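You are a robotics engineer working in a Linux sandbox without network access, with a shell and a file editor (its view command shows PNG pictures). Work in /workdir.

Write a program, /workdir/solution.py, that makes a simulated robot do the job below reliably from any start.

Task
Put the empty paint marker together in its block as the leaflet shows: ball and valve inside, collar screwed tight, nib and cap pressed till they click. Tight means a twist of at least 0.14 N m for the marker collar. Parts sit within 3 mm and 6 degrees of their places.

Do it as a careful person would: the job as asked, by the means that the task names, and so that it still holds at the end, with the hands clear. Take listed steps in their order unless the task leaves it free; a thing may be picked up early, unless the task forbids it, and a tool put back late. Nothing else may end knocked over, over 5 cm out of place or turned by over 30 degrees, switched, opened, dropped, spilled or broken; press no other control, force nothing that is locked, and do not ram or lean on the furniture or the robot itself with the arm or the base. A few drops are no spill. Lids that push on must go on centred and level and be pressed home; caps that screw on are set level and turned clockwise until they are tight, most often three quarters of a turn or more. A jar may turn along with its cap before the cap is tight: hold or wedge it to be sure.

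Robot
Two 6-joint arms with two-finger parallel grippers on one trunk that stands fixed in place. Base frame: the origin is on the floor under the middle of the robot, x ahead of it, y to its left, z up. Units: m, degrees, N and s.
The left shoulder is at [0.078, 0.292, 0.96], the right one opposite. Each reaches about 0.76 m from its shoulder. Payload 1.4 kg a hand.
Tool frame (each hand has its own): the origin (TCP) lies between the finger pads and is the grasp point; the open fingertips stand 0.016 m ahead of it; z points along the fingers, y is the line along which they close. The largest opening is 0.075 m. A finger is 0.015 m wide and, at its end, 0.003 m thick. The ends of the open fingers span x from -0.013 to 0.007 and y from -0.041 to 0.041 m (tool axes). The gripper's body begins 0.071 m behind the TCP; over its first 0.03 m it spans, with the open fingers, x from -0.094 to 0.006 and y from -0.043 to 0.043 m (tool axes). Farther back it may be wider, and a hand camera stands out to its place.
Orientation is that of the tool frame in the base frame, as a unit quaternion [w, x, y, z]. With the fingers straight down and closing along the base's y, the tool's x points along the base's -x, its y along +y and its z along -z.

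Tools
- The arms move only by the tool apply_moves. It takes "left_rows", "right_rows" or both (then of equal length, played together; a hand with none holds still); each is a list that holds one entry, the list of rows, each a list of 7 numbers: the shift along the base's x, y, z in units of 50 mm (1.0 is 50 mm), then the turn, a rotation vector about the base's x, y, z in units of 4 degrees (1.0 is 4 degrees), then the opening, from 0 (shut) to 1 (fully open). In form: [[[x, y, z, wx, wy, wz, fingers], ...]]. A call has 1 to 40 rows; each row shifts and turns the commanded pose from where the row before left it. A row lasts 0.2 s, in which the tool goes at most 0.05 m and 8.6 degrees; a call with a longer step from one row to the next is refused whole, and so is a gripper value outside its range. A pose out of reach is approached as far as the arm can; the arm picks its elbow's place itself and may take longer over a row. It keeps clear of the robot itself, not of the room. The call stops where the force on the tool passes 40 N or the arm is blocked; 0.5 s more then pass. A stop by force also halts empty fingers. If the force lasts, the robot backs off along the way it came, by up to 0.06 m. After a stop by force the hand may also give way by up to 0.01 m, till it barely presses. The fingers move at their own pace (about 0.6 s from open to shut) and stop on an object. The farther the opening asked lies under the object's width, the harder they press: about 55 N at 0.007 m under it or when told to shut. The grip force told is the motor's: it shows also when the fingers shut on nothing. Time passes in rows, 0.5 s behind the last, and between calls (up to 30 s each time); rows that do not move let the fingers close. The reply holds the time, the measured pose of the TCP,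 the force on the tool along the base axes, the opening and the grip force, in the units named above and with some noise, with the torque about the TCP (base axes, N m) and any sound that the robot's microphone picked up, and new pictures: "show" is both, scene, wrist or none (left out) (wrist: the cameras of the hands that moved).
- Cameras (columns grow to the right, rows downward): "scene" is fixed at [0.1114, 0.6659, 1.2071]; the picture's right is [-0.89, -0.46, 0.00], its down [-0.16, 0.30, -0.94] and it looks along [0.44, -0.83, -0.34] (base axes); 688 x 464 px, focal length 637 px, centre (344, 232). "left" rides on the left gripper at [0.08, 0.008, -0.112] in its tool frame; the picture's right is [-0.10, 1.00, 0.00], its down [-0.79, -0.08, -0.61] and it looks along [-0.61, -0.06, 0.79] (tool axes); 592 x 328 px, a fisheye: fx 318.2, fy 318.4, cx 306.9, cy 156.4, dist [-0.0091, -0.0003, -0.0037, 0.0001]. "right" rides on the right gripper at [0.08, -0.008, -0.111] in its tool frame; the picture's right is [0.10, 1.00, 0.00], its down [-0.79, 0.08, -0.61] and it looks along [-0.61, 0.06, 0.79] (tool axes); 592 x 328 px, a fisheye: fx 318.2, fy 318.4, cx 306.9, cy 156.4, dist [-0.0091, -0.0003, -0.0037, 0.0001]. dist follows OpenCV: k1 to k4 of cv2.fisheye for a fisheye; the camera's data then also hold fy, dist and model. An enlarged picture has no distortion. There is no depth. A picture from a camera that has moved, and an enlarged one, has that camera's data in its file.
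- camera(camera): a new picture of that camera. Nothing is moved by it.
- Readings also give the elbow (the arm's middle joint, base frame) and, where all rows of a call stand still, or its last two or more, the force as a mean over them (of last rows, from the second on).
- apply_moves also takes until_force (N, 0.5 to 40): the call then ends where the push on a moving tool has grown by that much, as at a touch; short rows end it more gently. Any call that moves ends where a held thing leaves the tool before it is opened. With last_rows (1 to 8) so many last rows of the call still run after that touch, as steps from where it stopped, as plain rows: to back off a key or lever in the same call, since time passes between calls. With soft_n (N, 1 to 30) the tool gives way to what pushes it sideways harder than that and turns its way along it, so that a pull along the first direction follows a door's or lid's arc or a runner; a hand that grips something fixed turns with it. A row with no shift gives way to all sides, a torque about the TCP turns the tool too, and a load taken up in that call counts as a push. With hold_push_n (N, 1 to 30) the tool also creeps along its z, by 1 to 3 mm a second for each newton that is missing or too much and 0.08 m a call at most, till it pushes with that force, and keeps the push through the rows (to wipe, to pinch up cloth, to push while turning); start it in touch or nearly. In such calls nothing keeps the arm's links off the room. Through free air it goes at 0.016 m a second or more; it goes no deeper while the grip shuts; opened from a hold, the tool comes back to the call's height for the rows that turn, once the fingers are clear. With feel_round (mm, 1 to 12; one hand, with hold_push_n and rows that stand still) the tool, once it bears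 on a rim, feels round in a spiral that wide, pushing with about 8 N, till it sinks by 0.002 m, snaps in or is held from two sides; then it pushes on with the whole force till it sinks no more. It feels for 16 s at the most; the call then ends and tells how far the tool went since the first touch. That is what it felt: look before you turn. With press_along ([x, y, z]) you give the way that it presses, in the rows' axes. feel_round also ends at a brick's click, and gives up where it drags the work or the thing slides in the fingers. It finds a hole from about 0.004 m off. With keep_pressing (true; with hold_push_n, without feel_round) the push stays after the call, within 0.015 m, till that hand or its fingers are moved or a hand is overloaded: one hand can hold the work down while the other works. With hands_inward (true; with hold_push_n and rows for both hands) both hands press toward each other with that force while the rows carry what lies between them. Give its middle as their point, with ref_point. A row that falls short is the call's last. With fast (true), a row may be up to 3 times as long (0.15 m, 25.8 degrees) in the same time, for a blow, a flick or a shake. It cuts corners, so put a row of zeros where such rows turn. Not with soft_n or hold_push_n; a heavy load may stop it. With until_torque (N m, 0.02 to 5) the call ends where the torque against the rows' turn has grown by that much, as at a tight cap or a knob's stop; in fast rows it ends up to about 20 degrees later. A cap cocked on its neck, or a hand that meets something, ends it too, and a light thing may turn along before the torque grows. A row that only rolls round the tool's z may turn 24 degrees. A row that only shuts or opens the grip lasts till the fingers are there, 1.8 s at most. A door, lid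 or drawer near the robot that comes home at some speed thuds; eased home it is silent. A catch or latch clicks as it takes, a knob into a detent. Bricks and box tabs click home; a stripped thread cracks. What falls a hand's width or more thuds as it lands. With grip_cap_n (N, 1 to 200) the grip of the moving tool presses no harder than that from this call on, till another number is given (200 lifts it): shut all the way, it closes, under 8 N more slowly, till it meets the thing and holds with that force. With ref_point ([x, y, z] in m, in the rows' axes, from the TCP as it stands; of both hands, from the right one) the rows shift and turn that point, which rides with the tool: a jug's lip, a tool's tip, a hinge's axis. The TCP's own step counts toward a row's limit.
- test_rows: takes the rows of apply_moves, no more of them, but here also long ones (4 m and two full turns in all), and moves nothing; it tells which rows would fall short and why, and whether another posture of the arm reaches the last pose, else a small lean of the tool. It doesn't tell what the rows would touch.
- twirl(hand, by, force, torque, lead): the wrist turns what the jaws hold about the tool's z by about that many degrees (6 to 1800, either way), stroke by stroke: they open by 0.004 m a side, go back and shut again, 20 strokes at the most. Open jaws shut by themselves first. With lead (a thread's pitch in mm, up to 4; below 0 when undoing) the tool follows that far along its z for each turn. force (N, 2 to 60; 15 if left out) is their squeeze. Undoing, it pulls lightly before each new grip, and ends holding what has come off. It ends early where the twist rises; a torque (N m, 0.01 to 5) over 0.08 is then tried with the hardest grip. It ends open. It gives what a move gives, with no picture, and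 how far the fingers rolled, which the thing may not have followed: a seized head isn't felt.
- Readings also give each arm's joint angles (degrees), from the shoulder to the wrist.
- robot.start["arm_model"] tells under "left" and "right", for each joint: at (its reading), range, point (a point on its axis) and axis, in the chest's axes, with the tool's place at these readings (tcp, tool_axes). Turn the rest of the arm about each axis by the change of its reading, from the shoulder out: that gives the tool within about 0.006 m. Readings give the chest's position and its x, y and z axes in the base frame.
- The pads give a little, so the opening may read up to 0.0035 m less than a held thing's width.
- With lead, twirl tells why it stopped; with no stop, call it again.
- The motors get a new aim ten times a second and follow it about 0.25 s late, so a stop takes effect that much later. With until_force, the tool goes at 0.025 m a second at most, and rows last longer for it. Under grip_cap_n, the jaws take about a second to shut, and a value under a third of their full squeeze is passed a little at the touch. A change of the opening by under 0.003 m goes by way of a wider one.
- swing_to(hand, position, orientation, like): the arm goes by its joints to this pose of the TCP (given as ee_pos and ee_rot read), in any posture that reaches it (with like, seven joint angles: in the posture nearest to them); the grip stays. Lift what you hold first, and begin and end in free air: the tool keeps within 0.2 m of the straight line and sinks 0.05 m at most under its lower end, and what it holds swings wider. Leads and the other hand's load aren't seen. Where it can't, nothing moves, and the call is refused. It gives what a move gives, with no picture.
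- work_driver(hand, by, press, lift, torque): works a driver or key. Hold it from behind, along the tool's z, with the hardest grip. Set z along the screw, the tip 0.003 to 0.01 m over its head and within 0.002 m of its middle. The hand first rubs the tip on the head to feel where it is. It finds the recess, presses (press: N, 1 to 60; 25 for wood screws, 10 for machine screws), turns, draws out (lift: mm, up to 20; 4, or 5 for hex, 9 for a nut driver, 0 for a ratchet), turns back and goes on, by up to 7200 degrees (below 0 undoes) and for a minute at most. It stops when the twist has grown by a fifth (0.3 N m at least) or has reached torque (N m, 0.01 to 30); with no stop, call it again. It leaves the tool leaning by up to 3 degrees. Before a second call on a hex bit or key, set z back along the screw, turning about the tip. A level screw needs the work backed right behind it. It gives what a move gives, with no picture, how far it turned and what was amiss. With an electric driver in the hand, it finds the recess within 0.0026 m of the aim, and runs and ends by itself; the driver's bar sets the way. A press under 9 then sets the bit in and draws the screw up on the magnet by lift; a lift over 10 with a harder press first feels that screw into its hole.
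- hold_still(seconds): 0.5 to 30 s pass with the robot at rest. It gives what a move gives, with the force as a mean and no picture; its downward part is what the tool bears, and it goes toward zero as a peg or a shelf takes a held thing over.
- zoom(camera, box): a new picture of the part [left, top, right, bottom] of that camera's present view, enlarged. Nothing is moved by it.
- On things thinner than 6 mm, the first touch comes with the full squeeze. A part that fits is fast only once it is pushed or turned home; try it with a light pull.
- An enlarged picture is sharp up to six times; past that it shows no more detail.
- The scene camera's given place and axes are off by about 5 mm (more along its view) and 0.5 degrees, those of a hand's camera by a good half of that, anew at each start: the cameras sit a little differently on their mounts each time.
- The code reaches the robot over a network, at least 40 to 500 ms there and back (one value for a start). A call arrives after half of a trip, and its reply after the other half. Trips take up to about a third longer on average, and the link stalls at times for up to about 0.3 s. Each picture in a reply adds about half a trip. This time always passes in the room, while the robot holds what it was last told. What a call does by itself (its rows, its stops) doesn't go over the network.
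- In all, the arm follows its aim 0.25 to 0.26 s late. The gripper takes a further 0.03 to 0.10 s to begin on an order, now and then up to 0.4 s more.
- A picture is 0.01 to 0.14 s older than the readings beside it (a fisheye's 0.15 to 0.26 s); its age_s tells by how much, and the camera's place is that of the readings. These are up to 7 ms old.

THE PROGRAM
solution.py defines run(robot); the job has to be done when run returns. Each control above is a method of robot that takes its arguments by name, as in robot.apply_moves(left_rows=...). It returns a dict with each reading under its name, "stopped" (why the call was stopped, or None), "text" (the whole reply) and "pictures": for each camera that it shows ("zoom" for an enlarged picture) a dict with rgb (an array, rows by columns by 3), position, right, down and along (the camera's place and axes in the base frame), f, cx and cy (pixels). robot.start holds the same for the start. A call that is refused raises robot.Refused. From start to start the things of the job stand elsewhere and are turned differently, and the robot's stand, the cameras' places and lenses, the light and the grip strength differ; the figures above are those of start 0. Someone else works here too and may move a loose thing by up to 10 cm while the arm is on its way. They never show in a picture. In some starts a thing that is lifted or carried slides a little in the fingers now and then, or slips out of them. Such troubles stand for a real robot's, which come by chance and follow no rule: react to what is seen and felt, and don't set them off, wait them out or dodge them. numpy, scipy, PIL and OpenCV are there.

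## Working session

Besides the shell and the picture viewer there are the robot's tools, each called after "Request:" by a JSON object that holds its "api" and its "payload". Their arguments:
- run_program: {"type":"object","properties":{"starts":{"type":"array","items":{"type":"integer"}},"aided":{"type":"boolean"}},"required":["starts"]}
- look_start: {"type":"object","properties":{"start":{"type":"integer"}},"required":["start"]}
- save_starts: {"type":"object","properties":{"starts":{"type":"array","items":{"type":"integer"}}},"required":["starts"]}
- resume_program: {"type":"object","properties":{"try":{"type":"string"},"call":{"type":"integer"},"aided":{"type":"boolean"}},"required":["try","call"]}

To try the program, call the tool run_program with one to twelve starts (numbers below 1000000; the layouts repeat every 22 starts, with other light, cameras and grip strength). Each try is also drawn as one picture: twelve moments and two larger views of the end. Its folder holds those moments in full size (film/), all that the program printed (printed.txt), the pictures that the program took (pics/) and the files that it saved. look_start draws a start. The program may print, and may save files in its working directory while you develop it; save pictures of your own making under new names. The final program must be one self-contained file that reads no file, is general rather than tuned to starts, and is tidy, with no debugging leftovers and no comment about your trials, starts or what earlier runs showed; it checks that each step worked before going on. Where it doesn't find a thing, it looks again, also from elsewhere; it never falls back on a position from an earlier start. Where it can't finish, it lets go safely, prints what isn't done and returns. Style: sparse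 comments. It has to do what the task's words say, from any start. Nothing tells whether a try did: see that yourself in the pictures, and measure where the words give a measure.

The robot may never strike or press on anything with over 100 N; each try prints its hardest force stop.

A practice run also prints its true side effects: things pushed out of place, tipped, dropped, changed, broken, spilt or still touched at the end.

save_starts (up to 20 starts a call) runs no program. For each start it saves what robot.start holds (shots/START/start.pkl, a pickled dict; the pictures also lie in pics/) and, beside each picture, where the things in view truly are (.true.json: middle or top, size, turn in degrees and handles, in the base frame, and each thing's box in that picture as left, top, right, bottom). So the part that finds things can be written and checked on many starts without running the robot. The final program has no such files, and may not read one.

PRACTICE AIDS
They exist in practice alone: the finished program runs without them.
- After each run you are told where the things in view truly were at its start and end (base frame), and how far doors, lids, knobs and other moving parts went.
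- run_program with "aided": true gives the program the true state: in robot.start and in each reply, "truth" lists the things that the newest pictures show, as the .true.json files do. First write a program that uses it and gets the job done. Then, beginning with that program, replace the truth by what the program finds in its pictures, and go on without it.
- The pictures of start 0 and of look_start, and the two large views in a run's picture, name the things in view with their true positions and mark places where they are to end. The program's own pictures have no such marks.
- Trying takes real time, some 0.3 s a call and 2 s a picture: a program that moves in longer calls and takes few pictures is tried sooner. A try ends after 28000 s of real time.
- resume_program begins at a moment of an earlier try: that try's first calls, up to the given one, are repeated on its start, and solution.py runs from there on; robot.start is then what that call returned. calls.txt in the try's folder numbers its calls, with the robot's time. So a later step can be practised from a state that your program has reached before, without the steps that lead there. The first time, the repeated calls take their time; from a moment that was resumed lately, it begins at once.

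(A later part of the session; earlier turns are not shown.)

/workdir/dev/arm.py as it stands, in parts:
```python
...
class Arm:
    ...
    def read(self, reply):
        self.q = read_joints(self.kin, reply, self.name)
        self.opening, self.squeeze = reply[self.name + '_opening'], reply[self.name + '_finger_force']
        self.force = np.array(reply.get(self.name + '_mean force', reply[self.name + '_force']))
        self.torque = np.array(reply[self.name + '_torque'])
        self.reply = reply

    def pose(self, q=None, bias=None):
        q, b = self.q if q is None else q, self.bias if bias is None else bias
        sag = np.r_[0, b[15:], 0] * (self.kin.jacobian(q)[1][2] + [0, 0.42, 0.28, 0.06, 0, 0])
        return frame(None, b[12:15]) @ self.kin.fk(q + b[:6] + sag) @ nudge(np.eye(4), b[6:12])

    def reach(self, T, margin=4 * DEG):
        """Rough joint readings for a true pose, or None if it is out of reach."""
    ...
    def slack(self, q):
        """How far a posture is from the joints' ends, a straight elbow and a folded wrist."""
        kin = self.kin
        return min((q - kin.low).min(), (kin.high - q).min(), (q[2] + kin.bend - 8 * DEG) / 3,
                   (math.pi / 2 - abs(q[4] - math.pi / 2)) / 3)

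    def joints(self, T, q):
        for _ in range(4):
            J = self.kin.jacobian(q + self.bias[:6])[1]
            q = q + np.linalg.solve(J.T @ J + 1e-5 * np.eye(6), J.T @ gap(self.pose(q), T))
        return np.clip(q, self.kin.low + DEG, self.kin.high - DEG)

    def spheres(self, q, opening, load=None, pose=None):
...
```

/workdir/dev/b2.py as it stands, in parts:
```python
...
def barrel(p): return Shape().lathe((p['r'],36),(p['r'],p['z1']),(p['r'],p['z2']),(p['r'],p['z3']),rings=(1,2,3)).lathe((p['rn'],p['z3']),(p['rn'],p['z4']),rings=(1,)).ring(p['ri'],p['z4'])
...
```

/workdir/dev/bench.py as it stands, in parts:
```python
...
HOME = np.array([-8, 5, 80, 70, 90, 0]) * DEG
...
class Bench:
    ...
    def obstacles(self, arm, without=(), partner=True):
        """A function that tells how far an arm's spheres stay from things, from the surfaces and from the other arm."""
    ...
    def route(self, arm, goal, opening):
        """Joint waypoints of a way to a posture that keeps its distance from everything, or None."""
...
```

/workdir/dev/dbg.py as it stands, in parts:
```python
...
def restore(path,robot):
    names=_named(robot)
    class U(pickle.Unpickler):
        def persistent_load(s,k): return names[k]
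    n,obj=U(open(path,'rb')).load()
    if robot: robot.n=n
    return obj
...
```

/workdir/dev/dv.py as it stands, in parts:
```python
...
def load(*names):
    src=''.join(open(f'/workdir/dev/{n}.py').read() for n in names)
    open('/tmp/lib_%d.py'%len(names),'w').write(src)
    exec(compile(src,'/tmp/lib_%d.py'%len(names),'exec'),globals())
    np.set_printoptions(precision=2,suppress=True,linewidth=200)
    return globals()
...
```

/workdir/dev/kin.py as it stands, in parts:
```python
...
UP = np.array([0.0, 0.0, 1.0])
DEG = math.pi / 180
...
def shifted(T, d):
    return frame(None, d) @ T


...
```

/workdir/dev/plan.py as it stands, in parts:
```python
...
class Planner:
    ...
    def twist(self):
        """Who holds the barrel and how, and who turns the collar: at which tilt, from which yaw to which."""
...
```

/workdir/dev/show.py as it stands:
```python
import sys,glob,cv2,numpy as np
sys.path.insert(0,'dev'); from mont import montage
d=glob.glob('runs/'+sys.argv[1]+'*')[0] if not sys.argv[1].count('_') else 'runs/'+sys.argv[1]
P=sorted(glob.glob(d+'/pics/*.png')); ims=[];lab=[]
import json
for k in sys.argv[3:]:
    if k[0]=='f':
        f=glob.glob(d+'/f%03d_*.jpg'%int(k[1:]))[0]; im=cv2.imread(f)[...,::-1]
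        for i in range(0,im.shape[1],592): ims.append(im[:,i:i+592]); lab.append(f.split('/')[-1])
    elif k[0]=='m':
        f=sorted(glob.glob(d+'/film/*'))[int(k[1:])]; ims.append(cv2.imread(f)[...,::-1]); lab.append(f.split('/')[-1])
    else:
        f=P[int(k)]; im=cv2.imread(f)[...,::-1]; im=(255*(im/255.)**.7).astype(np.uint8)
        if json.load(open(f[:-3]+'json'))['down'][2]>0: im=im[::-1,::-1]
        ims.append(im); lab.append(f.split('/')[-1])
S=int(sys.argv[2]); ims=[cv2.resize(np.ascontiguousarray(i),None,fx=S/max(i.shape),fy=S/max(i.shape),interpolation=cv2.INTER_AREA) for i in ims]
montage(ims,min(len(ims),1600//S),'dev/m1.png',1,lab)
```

```bash
cd /workdir; for d in runs/027_*; do echo == $d; grep -E -A0 "^(####|TROUBLE|FAILED|DONE|REPLY)" $d/log.txt | cut -c1-170; grep -A14 CRASH $d/log.txt | tail -7; done
```

```text
== runs/027_start0
#### find the things cpu 0
--
#### put the ball in place cpu 22
--
REPLY 189.2 ['heard: thud']
--
#### put the valve in place cpu 30
--
#### put the collar in place cpu 56
--
#### screw the collar tight cpu 61
--
#### put the nib in place cpu 74
--
#### press the nib home cpu 80
--
REPLY 856.2 ['heard: snap']
--
#### put the cap in place cpu 81
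--
#### press the cap home cpu 87
--
REPLY 998.6 ['heard: snap']
--
#### bring the hands clear cpu 88
--
DONE
== runs/027_start10
#### find the things cpu 0
--
#### put the ball in place cpu 33
--
REPLY 193.3 ['heard: thud']
--
#### put the valve in place cpu 38
--
TROUBLE the valve is no longer where it was ['attempt', 'put_in', 'fetch', 'pick', 'recheck']
--
#### put the collar in place cpu 63
--
#### screw the collar tight cpu 69
--
#### put the nib in place cpu 93
--
#### press the nib home cpu 100
--
REPLY 982.7 ['heard: snap']
--
#### put the cap in place cpu 101
--
#### press the cap home cpu 108
--
REPLY 1151.3 ['heard: snap']
--
#### bring the hands clear cpu 110
--
DONE
== runs/027_start16
#### find the things cpu 0
--
#### put the ball in place cpu 33
--
REPLY 182.6 ['heard: thud']
--
#### put the valve in place cpu 41
--
#### put the collar in place cpu 49
--
#### screw the collar tight cpu 54
--
#### put the nib in place cpu 69
--
#### press the nib home cpu 75
--
REPLY 718.3 ['heard: snap']
--
#### put the cap in place cpu 76
--
#### press the cap home cpu 82
--
REPLY 856.3 ['heard: snap']
--
#### bring the hands clear cpu 83
--
DONE
== runs/027_start5
#### find the things cpu 0
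--
#### put the ball in place cpu 22
--
TROUBLE the right hand does not get to its place ['attempt', 'put_in', 'aim', 'settle']
--
REPLY 326.4 ['heard: thud']
--
#### put the valve in place cpu 37
--
#### put the collar in place cpu 42
--
#### screw the collar tight cpu 56
--
TROUBLE no clear way for the left arm ['attempt', 'screw', 'go', 'travel']
--
TROUBLE no clear way for the left arm ['attempt', 'screw', 'go', 'travel']
--
TROUBLE no clear way for the left arm ['attempt', 'screw', 'go', 'travel']
--
TROUBLE no clear way for the left arm ['attempt', 'screw', 'go', 'travel']
--
TROUBLE no clear way for the left arm ['attempt', 'screw', 'go', 'travel']
--
FAILED screw the collar tight
```

```bash
cd /workdir; grep -v -E "^(watch|CHECK|review|fit|reg)" runs/027_start16/log.txt | cut -c1-150 | awk 'NR<=175'
```

```text
#### find the things cpu 0
detected [('nib', np.float64(1.79), array([478.92,  44.82, 781.46]), 1), ('cap', np.float64(1.79), array([ 503.9 , -235.44,  760.07]), 0), ('collar', 
TRUE {'barrel': ([0, 0, 52], -90.0, 0)}
#### put the ball in place cpu 33
inspect ball 2 [array([1.48, 0.73, 1.  ])]
cost 2.6727575803419557
pick ball left [-0.57 -0.   -0.82  0.02] (0.01046176698301927, 0.026461766983019268, array([-0.02, -0.  ,  0.06]))
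gripped ball 0.0097 20.9
aimed [0.94 0.92 1.99]
settled 11 [ -0.2   -0.03  -0.98  16.6  -24.5   20.3 ]
aimed [-1.3  -2.3   4.37]
settled 10 [ 0.33 -0.15 -0.74 24.43 12.48 16.04]
aimed [-0.14  0.93  2.43]
REPLY 182.6 ['heard: thud']
TRUE {'ball': ([0, 0, 8], -143.0, 13), 'barrel': ([0, 0, 52], -90.0, 0)}
#### put the valve in place cpu 41
inspect valve 3 [array([1.49, 0.78, 0.13]), array([ 0.99,  0.25, -0.04])]
cost 1.7817058933832262
pick valve left [-0.77  0.   -0.64  0.03] (0.019199998357719898, 0.0351999983577199, array([-0.  ,  0.02,  0.06]))
gripped valve 0.0173 34.0
aimed [ 0.9  -0.07  3.14]
lower 0 [0.7  0.2  1.82] [0. 0.] [-0.9 -0.1 -0.4]
lower 0 [-0.25  0.09  0.12] [0. 0.] [ 1.5 -1.2  0.1]
lower 0 [-0.81 -0.44 -2.7 ] [0. 0.] [-0.1  0.  -0.3]
lower 0 [ 0.28  1.31 -2.79] [0. 0.] [-1.  -0.2 -1.2]
lower 1 [-0.69 -1.19 -5.91] [-0.19 -0.91] [ 0.5 -0.2 -1.1]
lower 0 [ 0.67  1.32 -6.19] [0. 0.] [ 1.1  0.  -0.2]
lower 1 [-0.43 -0.58 -8.9 ] [-0.47 -0.92] [-0.8  0.3 -0.2]
lower 0 [ -0.52  -0.55 -11.16] [0. 0.] [ 0.   0.5 -0.2]
seated valve 0.03684497904284101 [[-0.92  0.07]
 [ 2.94 -0.14]]
TRUE {'valve': ([0, -1, 99], 107.0, 0), 'barrel': ([0, 0, 52], -89.0, 0)}
#### put the collar in place cpu 49
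inspect collar 2 [array([1.59, 0.8 , 1.  ]), array([ 1.04,  0.33, -1.  ])]
cost 1.0365670283937463
pick collar right [-0.57 -0.   -0.82  0.04] (0.022476194835322982, 0.03847619483532298, array([-0.02, -0.01,  0.06]))
gripped collar 0.0209 34.4
aimed [ 0.31 -0.25  1.93]
lower 0 [ 0.18  0.13 -0.82] [0. 0.] [2.3 1.1 0.6]
lower 0 [ 0.47 -0.69 -4.4 ] [0. 0.] [1.9 0.2 0.4]
lower 0 [ 0.03 -1.11 -7.71] [0. 0.] [-2.6 -0.7 -1.2]
seated collar 7.27495832965272 [[-13.18  -0.53]
 [ -1.13   0.19]]
TRUE {'collar': ([0, -1, 120], -29.0, 0), 'barrel': ([0, -1, 52], -89.0, 0)}
#### screw the collar tight cpu 54
twist cost 3.4461381760490886
seated collar 10.145314934754317 [[13.74 -0.1 ]
 [29.14  1.46]]
idle [0.1  0.06 0.06 0.1  0.07 0.07 0.09 0.09 0.11 0.1  0.07]
seated collar 10.050046894254233 [[13.08  0.16]
 [-6.44  0.52]]
end 0.05
seated collar 8.716312259601775 [[21.72  0.  ]
 [13.4   1.98]]
end 0.06
seated collar 8.666816875334632 [[20.84  0.23]
 [-7.4   0.23]]
end 0.1
seated collar 8.004998736517138 [[25.21  0.25]
 [-3.51  0.24]]
end 0.09
seated collar 5.558963884020968 [[ -8.59  -2.65]
 [-23.41  -1.81]]
end 0.04
seated collar 5.697039240973728 [[ -9.56  -0.65]
 [-43.48  -0.67]]
end 0.05
seated collar 5.459605382711702 [[ 5.2  -0.23]
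 [17.9   1.42]]
end 0.08
seated collar 3.139272543261393 [[ -0.08  -1.07]
 [-35.3   -3.21]]
end 0.08
seated collar 3.9279537912411957 [[ -2.88  -1.36]
 [-27.96  -1.17]]
end 0.07
seated collar 3.790487229526768 [[ 5.7  -0.08]
 [ 1.56  0.82]]
end 0.22
seated collar 2.522289684608076 [[-10.72  -1.41]
 [-20.35  -1.92]]
twist 0.18999999999999997 -0.23
twist 0.214 -0.29
twist 0.37600000000000006 -0.41
TRUE {'collar': ([-1, -2, 113], -31.0, 0), 'barrel': ([-1, -2, 52], -91.0, 0)}
#### put the nib in place cpu 69
slot 0.9395554277086008 -30.305413310309287
inspect nib 2 [array([1.76, 0.85, 1.  ])]
cost 1.6342201341275029
pick nib left [-0.71  0.   -0.71  0.04] (0.010000000000000002, 0.026000000000000002, array([-0.  ,  0.02,  0.06]))
settled 9 [-0.6  -0.62 -0.25 -7.31 -2.46 -8.11]
gripped nib 0.0087 40.6
aimed [-0.43 -0.35  3.01]
lower 0 [0.08 1.02 0.52] [0. 0.] [ 1.1 -0.4  0.3]
lower 0 [ 0.05 -0.57 -1.82] [0. 0.] [ 1.  -0.8 -0.2]
lower 0 [ 0.15  0.84 -3.52] [0. 0.] [ 1.4 -0.4  1.1]
lower 0 [-0.27 -0.97 -6.12] [0. 0.] [-0.7  0.6 -0.2]
lower 0 [-0.16  0.38 -9.18] [0. 0.] [ 0.3 -1.   0.3]
lower 0 [ -0.12  -0.03 -12.43] [0. 0.] [-0.6  0.6 -0.6]
seated nib 1.3398593445327482 [[ 3.86  0.  ]
 [ 2.29 -0.28]]
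TRUE {'nib': ([-1, -2, 138], -31.0, 0), 'barrel': ([-1, -2, 52], -91.0, 0)}
#### press the nib home cpu 75
seated nib 1.3044540668004645 [[-7.46  0.55]
 [ 5.83 -0.38]]
press 2 [0.88 0.72 0.52]
press 4 [0.09 0.41 1.61]
REPLY 718.3 ['heard: snap']
press 6 [-0.83 -0.29  1.83]
seated nib 0.12233513247483785 [[-6.36  0.36]
 [ 7.72 -0.26]]
TRUE {'nib': ([-1, -2, 137], -31.0, 0), 'barrel': ([-1, -2, 52], -91.0, 0)}
#### put the cap in place cpu 76
inspect cap 3 [array([ 1.84,  0.88, -0.01]), array([1.46, 0.5 , 0.05])]
cost 1.998587797071865
pick cap right [-0.82 -0.   -0.57  0.04] (0.02759999997974028, 0.043599999979740275, array([-0.  , -0.02,  0.06]))
gripped cap 0.026 33.6
aimed [-0.31 -0.43  2.13]
lower 0 [-0.17  0.44 -0.92] [0. 0.] [-0.3  0.4 -0.1]
lower 0 [ 0.4   0.04 -4.05] [0. 0.] [ 0.  -0.4 -0.3]
lower 0 [-0.23 -0.51 -7.41] [0. 0.] [ 0.4 -0.6  0.5]
lower 0 [  0.03  -0.49 -10.9 ] [0. 0.] [0.7 1.1 0.5]
lower 0 [ -0.3   -0.83 -14.02] [0. 0.] [0.6 0.8 0.2]
lower 0 [  0.87  -0.06 -16.19] [0. 0.] [-0.2  0.   0.9]
lower 0 [  1.44   1.76 -15.9 ] [0. 0.] [-0.2 -0.7  1. ]
lower 1 [  0.89   1.61 -15.85] [-1.01 -1.23] [-0.2  0.7 -0.2]
lower 2 [ -0.89  -1.36 -16.1 ] [-1.64 -2.36] [ 0.3 -0.2  0.5]
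lower 3 [ -0.57  -1.47 -16.24] [-1.01 -1.41] [-0.8  0.3  0.2]
seated cap 0.9167823122944452 [[6.02 0.46]
 [7.36 0.55]]
TRUE {'cap': ([-1, -2, 136], 138.0, 0), 'barrel': ([-1, -2, 52], -91.0, 0)}
#### press the cap home cpu 82
seated cap 1.449205720366581 [[-0.51 -0.18]
 [ 6.68  0.1 ]]
settled 7 [  0.31   0.37   0.59 -16.     1.92  -4.02]
press 2 [2.53 2.27 2.68]
press 4 [1.11 0.77 3.55]
press 6 [3.35 2.37 7.29]
press 8 [0.93 0.62 7.17]
REPLY 856.3 ['heard: snap']
press 10 [ 2.12  1.84 10.35]
seated cap -0.1083683433123761 [[ 0.78 -0.1 ]
 [-0.01 -0.2 ]]
TRUE {'cap': ([-1, -2, 135], 138.0, 0), 'barrel': ([-1, -2, 52], -91.0, 0)}
#### bring the hands clear cpu 83
TRUE {'barrel': ([-1, -2, 52], -91.0, 0)}
DONE
```

```bash
cd /workdir; grep -v -E "^(watch|CHECK|review|fit|reg|lower 0|press)" runs/027_start5/log.txt | cut -c1-130 | awk 'NR>3 && NR<=58'; for s in 0 10; do echo == $s; grep -E "^(lower [4-9]|lower 1[0-9]|settled|twist|idle|slot|TROUB|####)" runs/027_start$s/log.txt | cut -c1-100; done; grep -h review runs/027*/log.txt | awk '{printf "%s %.2f, ", $2,$3}'
```

```text
#### put the ball in place cpu 22
inspect ball 2 [array([1.43, 0.67, 1.  ])]
cost 1.9514336856725363
pick ball right [-0.26  0.   -0.97  0.02] (0.010984934448335015, 0.026984934448335017, array([-0.01, -0.  ,  0.06]))
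gripped ball 0.0093 32.7
aimed [-1.76  0.54  2.09]
settled 15 [ -0.36   0.34  -0.09 -24.03  36.65   1.72]
aimed [-1.3   1.18  1.66]
settled 23 [ -44.38  -25.22    7.17 -176.72  299.29    3.47]
TROUBLE the right hand does not get to its place ['attempt', 'put_in', 'aim', 'settle']
inspect ball 2 [array([1.59, 0.81, 1.  ])]
cost 1.9516960932624934
pick ball right [-0.26  0.   -0.97  0.02] (0.010984938224297861, 0.02698493822429786, array([-0.01, -0.  ,  0.06]))
gripped ball 0.0099 9.6
settled 8 [  0.47   0.04   0.23   2.43 -11.76  -0.57]
aimed [ 2.12 -0.34  3.4 ]
settled 17 [  0.11  -0.12  -0.4   19.31 -51.71  -3.01]
aimed [ 0.22 -0.48  3.17]
REPLY 326.4 ['heard: thud']
TRUE {'ball': ([1, 1, 8], -28.0, 28), 'barrel': ([0, 0, 52], -135.0, 0)}
#### put the valve in place cpu 37
inspect valve 2 [array([1.54, 0.84, 1.  ])]
cost 1.037780965901176
pick valve left [-0.57  0.   -0.82  0.03] (0.018963616139426643, 0.03496361613942664, array([-0.01,  0.01,  0.06]))
gripped valve 0.0177 32.9
settled 8 [-0.02  0.14 -0.99 -4.3   8.06 -3.65]
aimed [-2.05 -0.1   3.28]
aimed [-0.69 -0.44  1.09]
lower 1 [ 0.2   0.2  -8.73] [-0.37 -0.26] [-1.6  1.7 -0.7]
seated valve 0.08247906200528621 [[-1.74  0.12]
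 [-2.34  0.19]]
TRUE {'valve': ([0, 0, 99], -41.0, 0), 'barrel': ([0, 0, 52], -135.0, 0)}
#### put the collar in place cpu 42
inspect collar 3 [array([ 1.24,  0.78, -0.1 ])]
cost inf
pick collar right [0.98 0.   0.17 0.03] (0.022599999773955538, 0.038599999773955534, array([-0.  ,  0.  ,  0.06]))
gripped collar 0.0243 32.2
inspect collar 3 [array([ 1.22,  0.62, -0.11])]
cost 2.9251414207295183
pick collar left [-0.97 -0.   -0.26  0.04] (0.02259999995328236, 0.03859999995328236, array([0.  , 0.  , 0.06]))
gripped collar 0.0207 32.8
aimed [ 0.51 -0.13  2.69]
lower 1 [-0.22  1.55 -0.31] [ 0.46 -0.74] [-0.4 -0.7  0. ]
lower 2 [ 0.4   0.04 -0.14] [ 0.62 -1.83] [ 0.4  0.2 -0.7]
lower 3 [ 0.08 -1.24 -2.1 ] [ 0.34 -1.86] [0.2 0.2 0.2]
seated collar 7.093628957567363 [[ 4.53 -0.06]
 [-5.24 -0.12]]
TRUE {'collar': ([1, 0, 120], 107.0, 0), 'barrel': ([1, 0, 52], -135.0, 0)}
#### screw the collar tight cpu 56
twist cost 2.673063140762147
TROUBLE no clear way for the left arm ['attempt', 'screw', 'go', 'travel']
twist cost 2.673063140762147
TROUBLE no clear way for the left arm ['attempt', 'screw', 'go', 'travel']
twist cost 2.673063140762147
TROUBLE no clear way for the left arm ['attempt', 'screw', 'go', 'travel']
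== 0
#### find the things cpu 0
#### put the ball in place cpu 22
settled 12 [-0.06  0.95 -1.17  2.3  -0.58  0.22]
settled 12 [-0.14  0.21  1.26 -9.22  0.25 -3.59]
settled 18 [ -0.25  -0.28  -0.54 -38.73 -35.26 -22.53]
#### put the valve in place cpu 30
#### put the collar in place cpu 56
settled 10 [ 0.09 -0.08 -0.15  2.94 -3.42  2.83]
#### screw the collar tight cpu 61
twist cost 4.050435217715525
idle [0.11 0.09 0.07 0.07 0.06 0.09 0.08 0.08]
settled 13 [ 0.85 -0.28  0.89 -8.17 10.11 15.02]
settled 7 [-0.5  -0.81 -0.35 -4.54  9.2  11.88]
twist 0.17000000000000004 -0.24
twist 0.192 -0.23
twist 0.198 -0.27
twist 0.24400000000000005 -0.32
twist 0.22 -0.27
#### put the nib in place cpu 74
slot 0.8520955061443399 -84.9709204416194
settled 11 [-0.    0.5   0.28  9.02 -6.78 -3.27]
lower 4 [ 1.62 -2.93 -2.87] [ 2.06 -2.48] [ 0.3 -0.5  0.5]
#### press the nib home cpu 80
settled 6 [ 0.38  0.47 -0.85 -8.8  -2.9  -1.95]
#### put the cap in place cpu 81
settled 11 [ 0.58 -0.05 -0.53 23.13 19.48 11.14]
#### press the cap home cpu 87
#### bring the hands clear cpu 88
== 10
#### find the things cpu 0
#### put the ball in place cpu 33
#### put the valve in place cpu 38
TROUBLE the valve is no longer where it was ['attempt', 'put_in', 'fetch', 'pick', 'recheck']
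settled 8 [-0.06  0.15  0.39 -2.85  1.12  4.09]
#### put the collar in place cpu 63
#### screw the collar tight cpu 69
twist cost 2.898204310186377
idle [0.05 0.05 0.07 0.09 0.05 0.03 0.07 0.06 0.02]
twist 0.020000000000000004 -0.06
twist 0.020000000000000004 -0.01
twist -0.008000000000000125 0.01
twist -0.014000000000000165 -0.05
twist -0.029999999999999583 -0.03
twist -0.037999999999999506 -0.03
twist 0.04200000000000029 -0.05
twist 0.023999999999999355 -0.03
twist 0.012000000000000177 -0.06
twist 0.07000000000000083 -0.11
twist 0.1920000000000009 -0.17
twist 0.26 -0.25
twist 0.28 -0.26
twist 0.4 -0.42
#### put the nib in place cpu 93
slot 0.87141036104002 -0.8227788237011826
#### press the nib home cpu 100
#### put the cap in place cpu 101
#### press the cap home cpu 108
settled 7 [-0.18 -0.33 -0.3   3.36  3.83 -2.35]
#### bring the hands clear cpu 110
cap 0.92, valve 0.79, nib 0.86, collar 0.81, ball 0.79, cap 0.91, valve 0.15, cap 0.92, nib 0.87, collar 0.81, cap 0.92, nib 0.86, cap 0.92, nib 0.86, cap 0.92, cap 0.85, valve 0.85, ball 0.58, cap 0.73, valve 0.79, cap 0.67, valve 0.13, cap 0.73, cap 0.77, cap 0.74, cap 0.78, nib 0.83, cap 0.88, collar 0.80, valve 0.72, ball 0.72, nib 0.83, cap 0.87, collar 0.81, valve 0.72, nib 0.83, cap 0.89, collar 0.80, nib 0.85, cap 0.89, nib 0.83, cap 0.89, cap 0.89, cap 0.84, nib 0.82, valve 0.85, ball 0.80, collar 0.82, cap 0.84, nib 0.81, valve 0.83, collar 0.82, ball 0.54, cap 0.84, nib 0.81, valve 0.84, collar 0.82, cap 0.84, nib 0.82, collar 0.82, cap 0.84, nib 0.81, cap 0.84, nib 0.82, cap 0.84, nib 0.82, cap 0.84, nib 0.81, cap 0.84, nib 0.80, 
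```

```bash
cd /workdir; grep -n "^fit" runs/027_start5/log.txt | head -12 | cut -c1-120; rm -f dev/m1.png; python dev/show.py 027_start5 266 f3 f4 f5 f8 f9 f10; python - <<'E'
import pickle,numpy as np
np.set_printoptions(precision=2,suppress=True,linewidth=200)
S=pickle.load(open('/workdir/runs/027_start5/sent.pkl','rb'))
K=np.array([80,80,80,10,10,10.])
for i,(n,q,aim,f,t,J) in enumerate(S):
    if 62<=i<=100: print(i,n[0],np.degrees(q),np.degrees(aim-q),np.degrees(aim-q+J.T@np.r_[f,t]/K))
E
```

```text
21:fit 1 recheck [ 0.33  0.08 -0.01  0.    0.    0.  ] 0.5944108801893838 0
22:fit 2 recheck [-0.23 -0.34 -0.06  0.    0.    0.  ] 0.7403381171443759 0
26:fit 3 ball [ 1.21  0.62 -0.94 -0.    0.   -0.  ] [0.97 0.   0.  ] [9. 0. 0.]
29:fit 4 ball [  1.65   1.13   0.47  11.06 -18.88  -0.1 ] [0.95 0.71 0.3 ] [9. 3. 3.]
33:fit 5 ball [ 1.23  0.36 -0.34  4.99 -8.6   0.  ] [0.93 0.92 0.  ] [9. 3. 0.]
45:fit 6 recheck [ 0.33  0.02 -0.    0.    0.    0.  ] 0.6399659843258536 0
46:fit 7 recheck [ 0.29  0.33 -0.03 -0.    0.    0.  ] 0.7438943770121695 0
50:fit 8 ball [ -0.23  -0.89  -0.76 -10.99  18.93   0.06] [0.94 0.   0.41] [12.  0.  1.]
53:fit 9 ball [-1.95 -1.31  0.87 -5.04  8.58  0.08] [0.92 0.   0.67] [12.  0.  3.]
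57:fit 10 ball [-0.78 -0.19  0.05 -5.05  8.57  0.11] [0.9  0.   0.93] [12.  0.  4.]
70:fit 11 recheck [ 0.   -0.31  0.18 -0.42  0.21  5.25] 0.7822866209546955 0
71:fit 12 recheck [-0.11  0.04  0.11 -0.04 -0.05  0.02] 0.7271450642075868 0
62 r [29.64 66.54 26.21 87.19 89.01  1.3 ] [-0.03 -0.13 -0.87 11.6   0.03  0.12] [ 0.07  0.53 -0.2  15.77 -0.16  0.16]
63 r [29.69 66.88 25.02 87.66 89.02  1.48] [-0.04  0.   -0.53 11.64  0.12 -0.12] [ 0.1   0.09 -0.32 13.76 -0.34 -0.1 ]
64 r [29.67 65.99 27.01 86.73 89.22  1.48] [ 0.04  0.96 -2.69 12.68  0.08  0.01] [-0.14  0.72 -3.13  8.59  0.47 -0.09]
65 r [29.61 66.52 25.3  87.59 89.2   1.88] [ 0.08 -0.19  0.26 11.09  0.14 -0.04] [-0.07  0.38  0.74 13.51  0.67 -0.01]
66 r [29.62 66.81 24.79 87.87 89.2   1.6 ] [ 0.02  0.04 -0.08 11.36 -0.09 -0.15] [-0.21  0.77  0.64 16.06  0.7  -0.43]
67 r [29.6  66.48 25.47 87.46 88.99  1.32] [ 0.04  0.67 -1.27 12.07  0.12  0.11] [-0.1   0.69 -1.24 12.35  0.31  0.33]
68 r [29.57 66.31 25.8  87.28 89.    1.52] [ 0.05  0.51 -0.92 11.82  0.12  0.1 ] [ 0.16  0.26 -1.18 10.12 -0.33  0.19]
69 r [29.57 66.42 25.61 87.41 89.02  1.83] [ 0.03  0.23 -0.41 11.5   0.11  0.02] [-0.06  0.05 -0.57 10.58  0.4  -0.04]
70 r [29.53 66.31 25.81 87.3  88.92  1.47] [ 0.05  0.44 -0.79 11.72  0.08 -0.05] [ 0.    0.15 -1.08  9.73  0.19  0.12]
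71 r [29.53 66.51 25.41 87.51 88.81  1.47] [ 0.02  0.14 -0.2  11.39  0.12  0.  ] [ 0.2   0.06 -0.26 11.14 -0.22  0.26]
72 r [29.51 66.9  24.59 87.98 88.81  1.5 ] [ 0.04 -0.05  0.23 11.16  0.13 -0.02] [ 0.04  0.29  0.66 14.41  0.22 -0.  ]
73 r [29.57 66.44 25.41 87.4  88.87  1.9 ] [-0.04  0.8  -1.42 12.26  0.07 -0.24] [-0.12  0.57 -1.63 11.15  0.13 -0.03]
74 r [29.62 61.19 32.1  87.31 88.78  1.82] [-0.03 -1.13  0.13 -0.13  0.22  0.09] [-0.13 -0.35  0.8   2.98  0.6   0.04]
75 l [-8.28  4.62 79.81 70.02 89.81 -0.11] [ 0.36  0.2   0.19 -0.3   0.25  0.2 ] [ 0.46  0.13  0.08 -0.68  0.02  0.18]
76 r [ 19.27  16.51 120.44  31.22  90.22   6.3 ] [ 0.05 -0.37 -0.64  0.01  0.02 -0.04] [-0.03 -0.14 -0.44  0.13  0.43 -0.21]
77 r [ 19.24  24.02 122.69  21.37  90.17   6.3 ] [ 0.03 -0.15 -0.76 -0.03  0.03 -0.08] [-0.05 -0.17 -0.87 -0.71  0.52 -0.42]
78 r [ 19.31  26.   123.33  19.21  90.19   6.29] [-0.04  0.25 -0.79 -1.02  0.01 -0.07] [ 0.18  0.12 -0.5   1.16 -1.07  0.22]
79 r [ 19.4   25.99 123.33  19.23  90.29   6.31] [-0.06  0.19 -0.57  0.1   0.01 -0.03] [-0.08  0.03 -0.61  0.36 -0.13 -0.13]
80 r [ 19.37  25.99 123.3   19.29  90.23   6.3 ] [-0.04  0.19 -0.53  0.04  0.07 -0.02] [-0.07  0.29 -0.33  0.65  0.07  0.02]
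81 r [ 19.18  15.9  119.42  33.2   90.19   6.28] [ 0.34  0.15  0.61 -0.96  0.17  0.13] [ 0.51  0.02  0.59 -0.42 -0.35  0.09]
82 r [-8.04  4.95 79.12 70.74 90.02 -0.2 ] [ 0.07  0.22  0.43 -0.72  0.09  0.2 ] [-0.03  0.27  0.75  1.71  0.4   0.13]
83 r [14.3  37.49 90.82 58.8  86.2  28.06] [ 0.27 -0.08 -0.71  0.57  0.03  0.17] [ 0.32  0.17 -0.21  2.83  0.1  -0.09]
84 r [ 19.6   15.83 119.81  33.1   82.39 -25.9 ] [ 0.03  0.62 -0.33  0.03  0.07 -0.08] [-0.05  0.34 -0.54 -0.17  0.39 -0.23]
85 r [ 19.43  14.89 121.71  30.3   90.19   6.28] [ 0.02  0.19  0.09 -0.13 -0.02 -0.03] [ 0.18 -0.05 -0.5  -2.91 -0.69 -0.1 ]
86 r [ 19.12  22.59 124.76  20.29  90.19   6.29] [ 0.19  0.12 -0.62 -0.04 -0.   -0.08] [ 0.22  0.41  0.07  3.05 -0.2   0.26]
87 r [ 19.12  25.2  124.73  18.01  90.18   6.29] [ 0.2   0.32 -0.36 -0.88 -0.   -0.06] [ 0.21 -0.1  -0.52 -0.2  -0.33  0.24]
88 r [ 18.99  25.18 124.7   17.21  89.77   5.88] [ 0.19  0.24 -0.34 -0.05  0.16  0.31] [ 0.47  0.43 -0.1   0.83 -0.87  0.39]
89 r [ 18.98  25.26 124.68  17.2   89.73   5.91] [ 0.08  0.14 -0.35 -0.1   0.12 -0.01] [ 0.19  0.17 -0.06  1.51 -0.36  0.02]
90 r [ 18.99  25.22 124.65  17.24  89.83   5.91] [ 0.08  0.18 -0.32 -0.14  0.02 -0.01] [ 0.08  0.32  0.07  1.75  0.08 -0.06]
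91 r [ 18.99  25.23 124.64  17.23  89.83   5.91] [ 0.07  0.18 -0.31 -0.13  0.02 -0.01] [ 0.05  0.31  0.01  1.19 -0.1   0.16]
92 r [ 18.92  21.23 123.3   22.59  89.82   5.89] [ 0.15  0.54 -0.2  -0.62  0.08  0.05] [ 0.39  0.65  0.13  0.99 -1.01  0.36]
93 r [ 19.12  14.99 121.51  30.71  90.     6.12] [ 0.31  0.3   0.15 -0.73  0.21  0.22] [ 0.34  0.19 -0.13 -2.13  0.04  0.11]
94 r [29.31 32.38 78.83 56.34 88.4   1.09] [ 0.26 -0.47  0.39 -0.73  0.27  0.32] [ 0.09 -0.31  0.67  0.73  0.88  0.16]
95 l [ 47.1    9.26 128.86 -10.92  88.79   2.18] [ 0.06 -0.23  0.26 -0.69  0.8  -0.27] [ 0.2  -0.27  0.08 -1.37  0.27 -0.01]
96 r [29.5  32.33 82.33 51.81 88.68  1.52] [ 0.11  0.17  0.05 -0.05  0.03 -0.05] [ 0.02  0.13 -0.06 -0.83  0.33 -0.01]
97 r [ 29.41  15.62 115.12  14.01  88.4    1.67] [ 0.2  -0.28  0.47 -0.64  0.12 -0.03] [ 0.37 -0.29  0.4  -0.97 -0.56  0.1 ]
98 r [ 29.37  15.66 115.1   14.12  88.32   1.7 ] [ 0.14  0.05  0.   -0.48  0.18  0.04] [ 0.1   0.33  0.65  2.62  0.53 -0.09]
99 r [ 29.38  15.63 115.12  14.2   88.2    1.61] [ 0.09  0.14 -0.02 -0.46  0.23  0.17] [ 0.11  0.36  0.41  1.39  0.09 -0.07]
100 r [ 29.28  15.67 115.09  14.2   88.21   1.8 ] [ 0.2   0.06  0.01 -0.37  0.1  -0.11] [ 0.18 -0.11 -0.08 -0.5   0.23 -0.26]
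```

View /workdir/dev/m1.png

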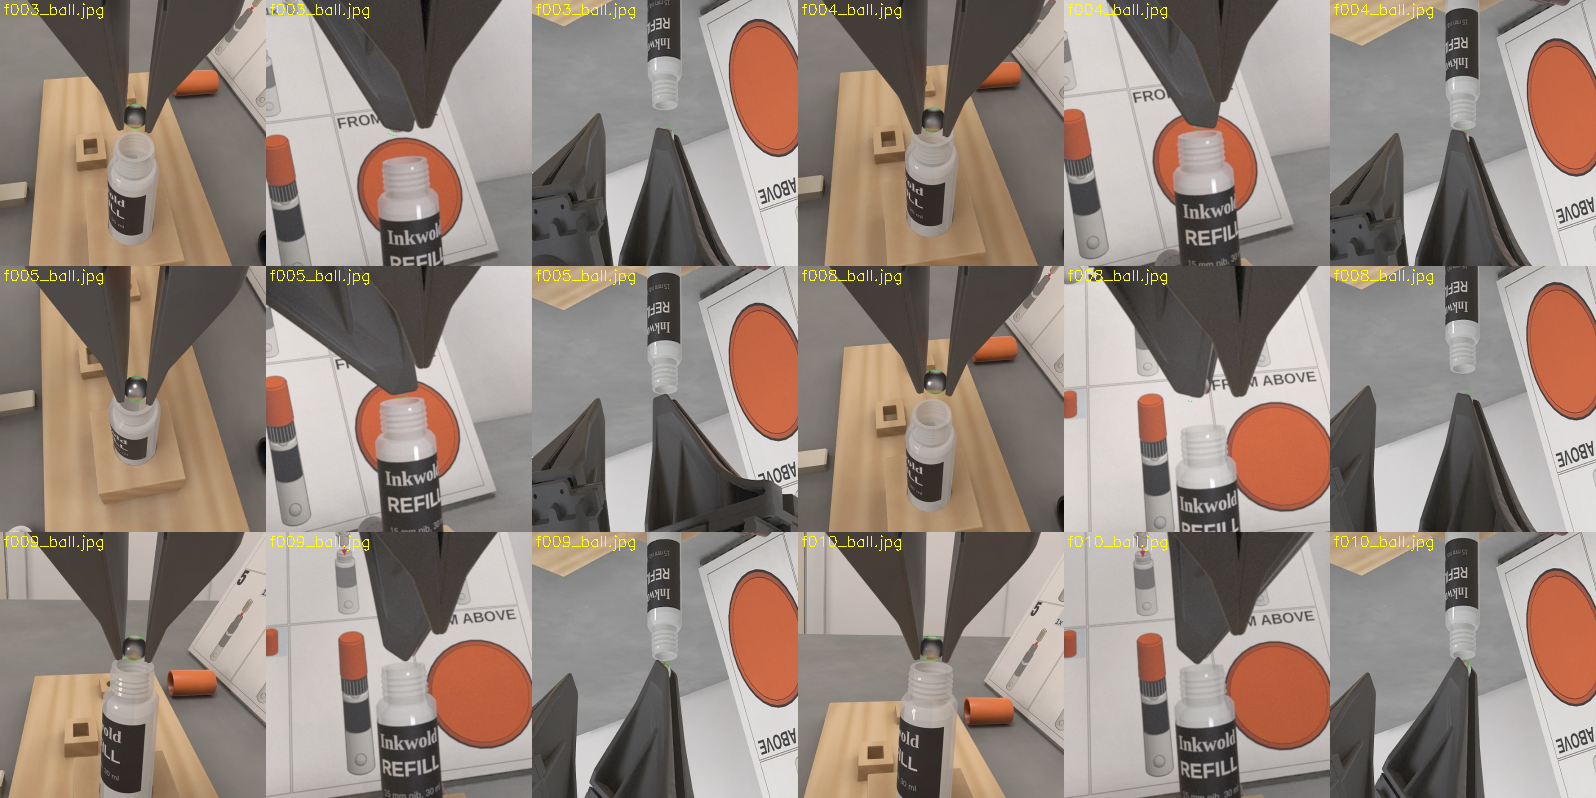

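```bash
cd /workdir; cat > dev/t17.py <<'E'
exec(open('/workdir/dev/t5.py').read())
J=restore('/workdir/runs/027_start5/ck_4.pkl',None); b=J.bench
h,g,tu,tilt,a,c=J.planner.twist()
T=b.barrel@g; T=shifted(T,-.035*T[:3,2]); q=h.joints(T,h.reach(T,0)); print(h.name,q/DEG,h.reach(T,0)/DEG,h.slack(q)/DEG,T[:3,2],T[:3,3],[x.q/DEG for x in b.arms],h.kin.low/DEG,h.kin.high/DEG)
for x in b.arms: x.q=HOME
print(b.obstacles(h)(h.spheres(q,.042)), b.route(h,q,.042))
for d in (.01,.02,.04,.06):
    for v in (UP,-T[:3,2]):
        r=h.reach(shifted(T,d*v),0); print(d,v,r is not None and (r/DEG,b.obstacles(h)(h.spheres(r,.042))))
E
python dev/t17.py
```

```text
twist cost 2.673063140762147
left [ 69.    80.15  35.05  76.82 151.13 -75.61] [ 69.    80.21  35.01  76.69 150.85 -75.6 ] 4.42708646375 [ 0.78  0.4  -0.48] [ 0.39 -0.11  0.85] [array([ 46.78,  23.36, 124.3 , -42.2 ,  91.33,   2.2 ]), array([ 19.13, -12.01, 147.87,  -5.22,  69.39, -13.33])] [-148.  -88.    2.  -88.    2. -118.] [173. 118. 175.  88. 178. 118.]
[0.01 0.02 0.04] None
0.01 [0. 0. 1.] (array([ 69.  ,  79.06,  35.04,  77.81, 150.85, -75.6 ]), array([0.01, 0.03, 0.04]))
0.01 [-0.78 -0.4   0.48] (array([ 69.97,  81.76,  30.83,  81.04, 150.65, -73.63]), array([0.01, 0.03, 0.04]))
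0.02 [0. 0. 1.] (array([ 69.  ,  78.04,  34.84,  79.04, 150.85, -75.6 ]), array([0.01, 0.04, 0.04]))
0.02 [-0.78 -0.4   0.48] (array([ 70.94,  84.17,  24.93,  86.22, 150.42, -71.7 ]), array([-0.  ,  0.03,  0.04]))
0.04 [0. 0. 1.] (array([ 69.  ,  76.35,  33.67,  81.89, 150.85, -75.6 ]), array([0.02, 0.06, 0.04]))
0.04 [-0.78 -0.4   0.48] False
0.06 [0. 0. 1.] (array([ 69.  ,  75.25,  31.33,  85.33, 150.85, -75.6 ]), array([0.02, 0.06, 0.04]))
0.06 [-0.78 -0.4   0.48] False
```

```bash
cd /workdir; cat >> dev/t17.py <<'E'
r=h.reach(shifted(T,.04*UP),0); np.set_printoptions(precision=0)
for u in np.vstack([np.linspace(q,r,3),np.linspace(r,HOME,16)]): print(u/DEG,h.pose(u)[:3,3]*1000,b.obstacles(h)(h.spheres(u,.042))*1000)
print(b.barrel[:3,3]*1000)
E
python dev/t17.py | tail -20
```

```text
[ 69.  80.  35.  77. 151. -76.] [ 393. -113.  845.] [13. 24. 40.]
[ 69.  78.  34.  79. 151. -76.] [ 393. -113.  865.] [14. 43. 40.]
[ 69.  76.  34.  82. 151. -76.] [ 393. -113.  884.] [18. 60. 40.]
[ 69.  76.  34.  82. 151. -76.] [ 393. -113.  884.] [18. 60. 40.]
[ 64.  72.  37.  81. 147. -71.] [421. -78. 900.] [-7. 60. 40.]
[ 59.  67.  40.  80. 143. -66.] [445. -41. 914.] [-5. 60. 40.]
[ 54.  62.  43.  80. 139. -60.] [463.  -3. 928.] [ 0. 60. 40.]
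[ 48.  57.  46.  79. 135. -55.] [477.  35. 942.] [22. 60. 40.]
[ 43.  53.  49.  78. 131. -50.] [486.  73. 955.] [40. 60. 40.]
[ 38.  48.  52.  77. 127. -45.] [490. 110. 967.] [40. 60. 40.]
[ 33.  43.  55.  76. 122. -40.] [491. 146. 980.] [40. 60. 40.]
[ 28.  38.  58.  76. 118. -35.] [488. 180. 991.] [40. 60. 40.]
[ 23.  34.  61.  75. 114. -30.] [ 482.  211. 1003.] [40. 60. 40.]
[ 18.  29.  65.  74. 110. -25.] [ 473.  239. 1015.] [40. 60. 40.]
[ 13.  24.  68.  73. 106. -20.] [ 461.  265. 1026.] [40. 60. 40.]
[  7.  19.  71.  72. 102. -15.] [ 448.  289. 1038.] [40. 60. 40.]
[  2.  15.  74.  72.  98. -10.] [ 434.  309. 1050.] [40. 60. 40.]
[-3. 10. 77. 71. 94. -5.] [ 418.  326. 1061.] [40. 60. 40.]
[-8.  5. 80. 70. 90.  0.] [ 402.  341. 1073.] [40. 60. 40.]
[428. -95. 762.]
```

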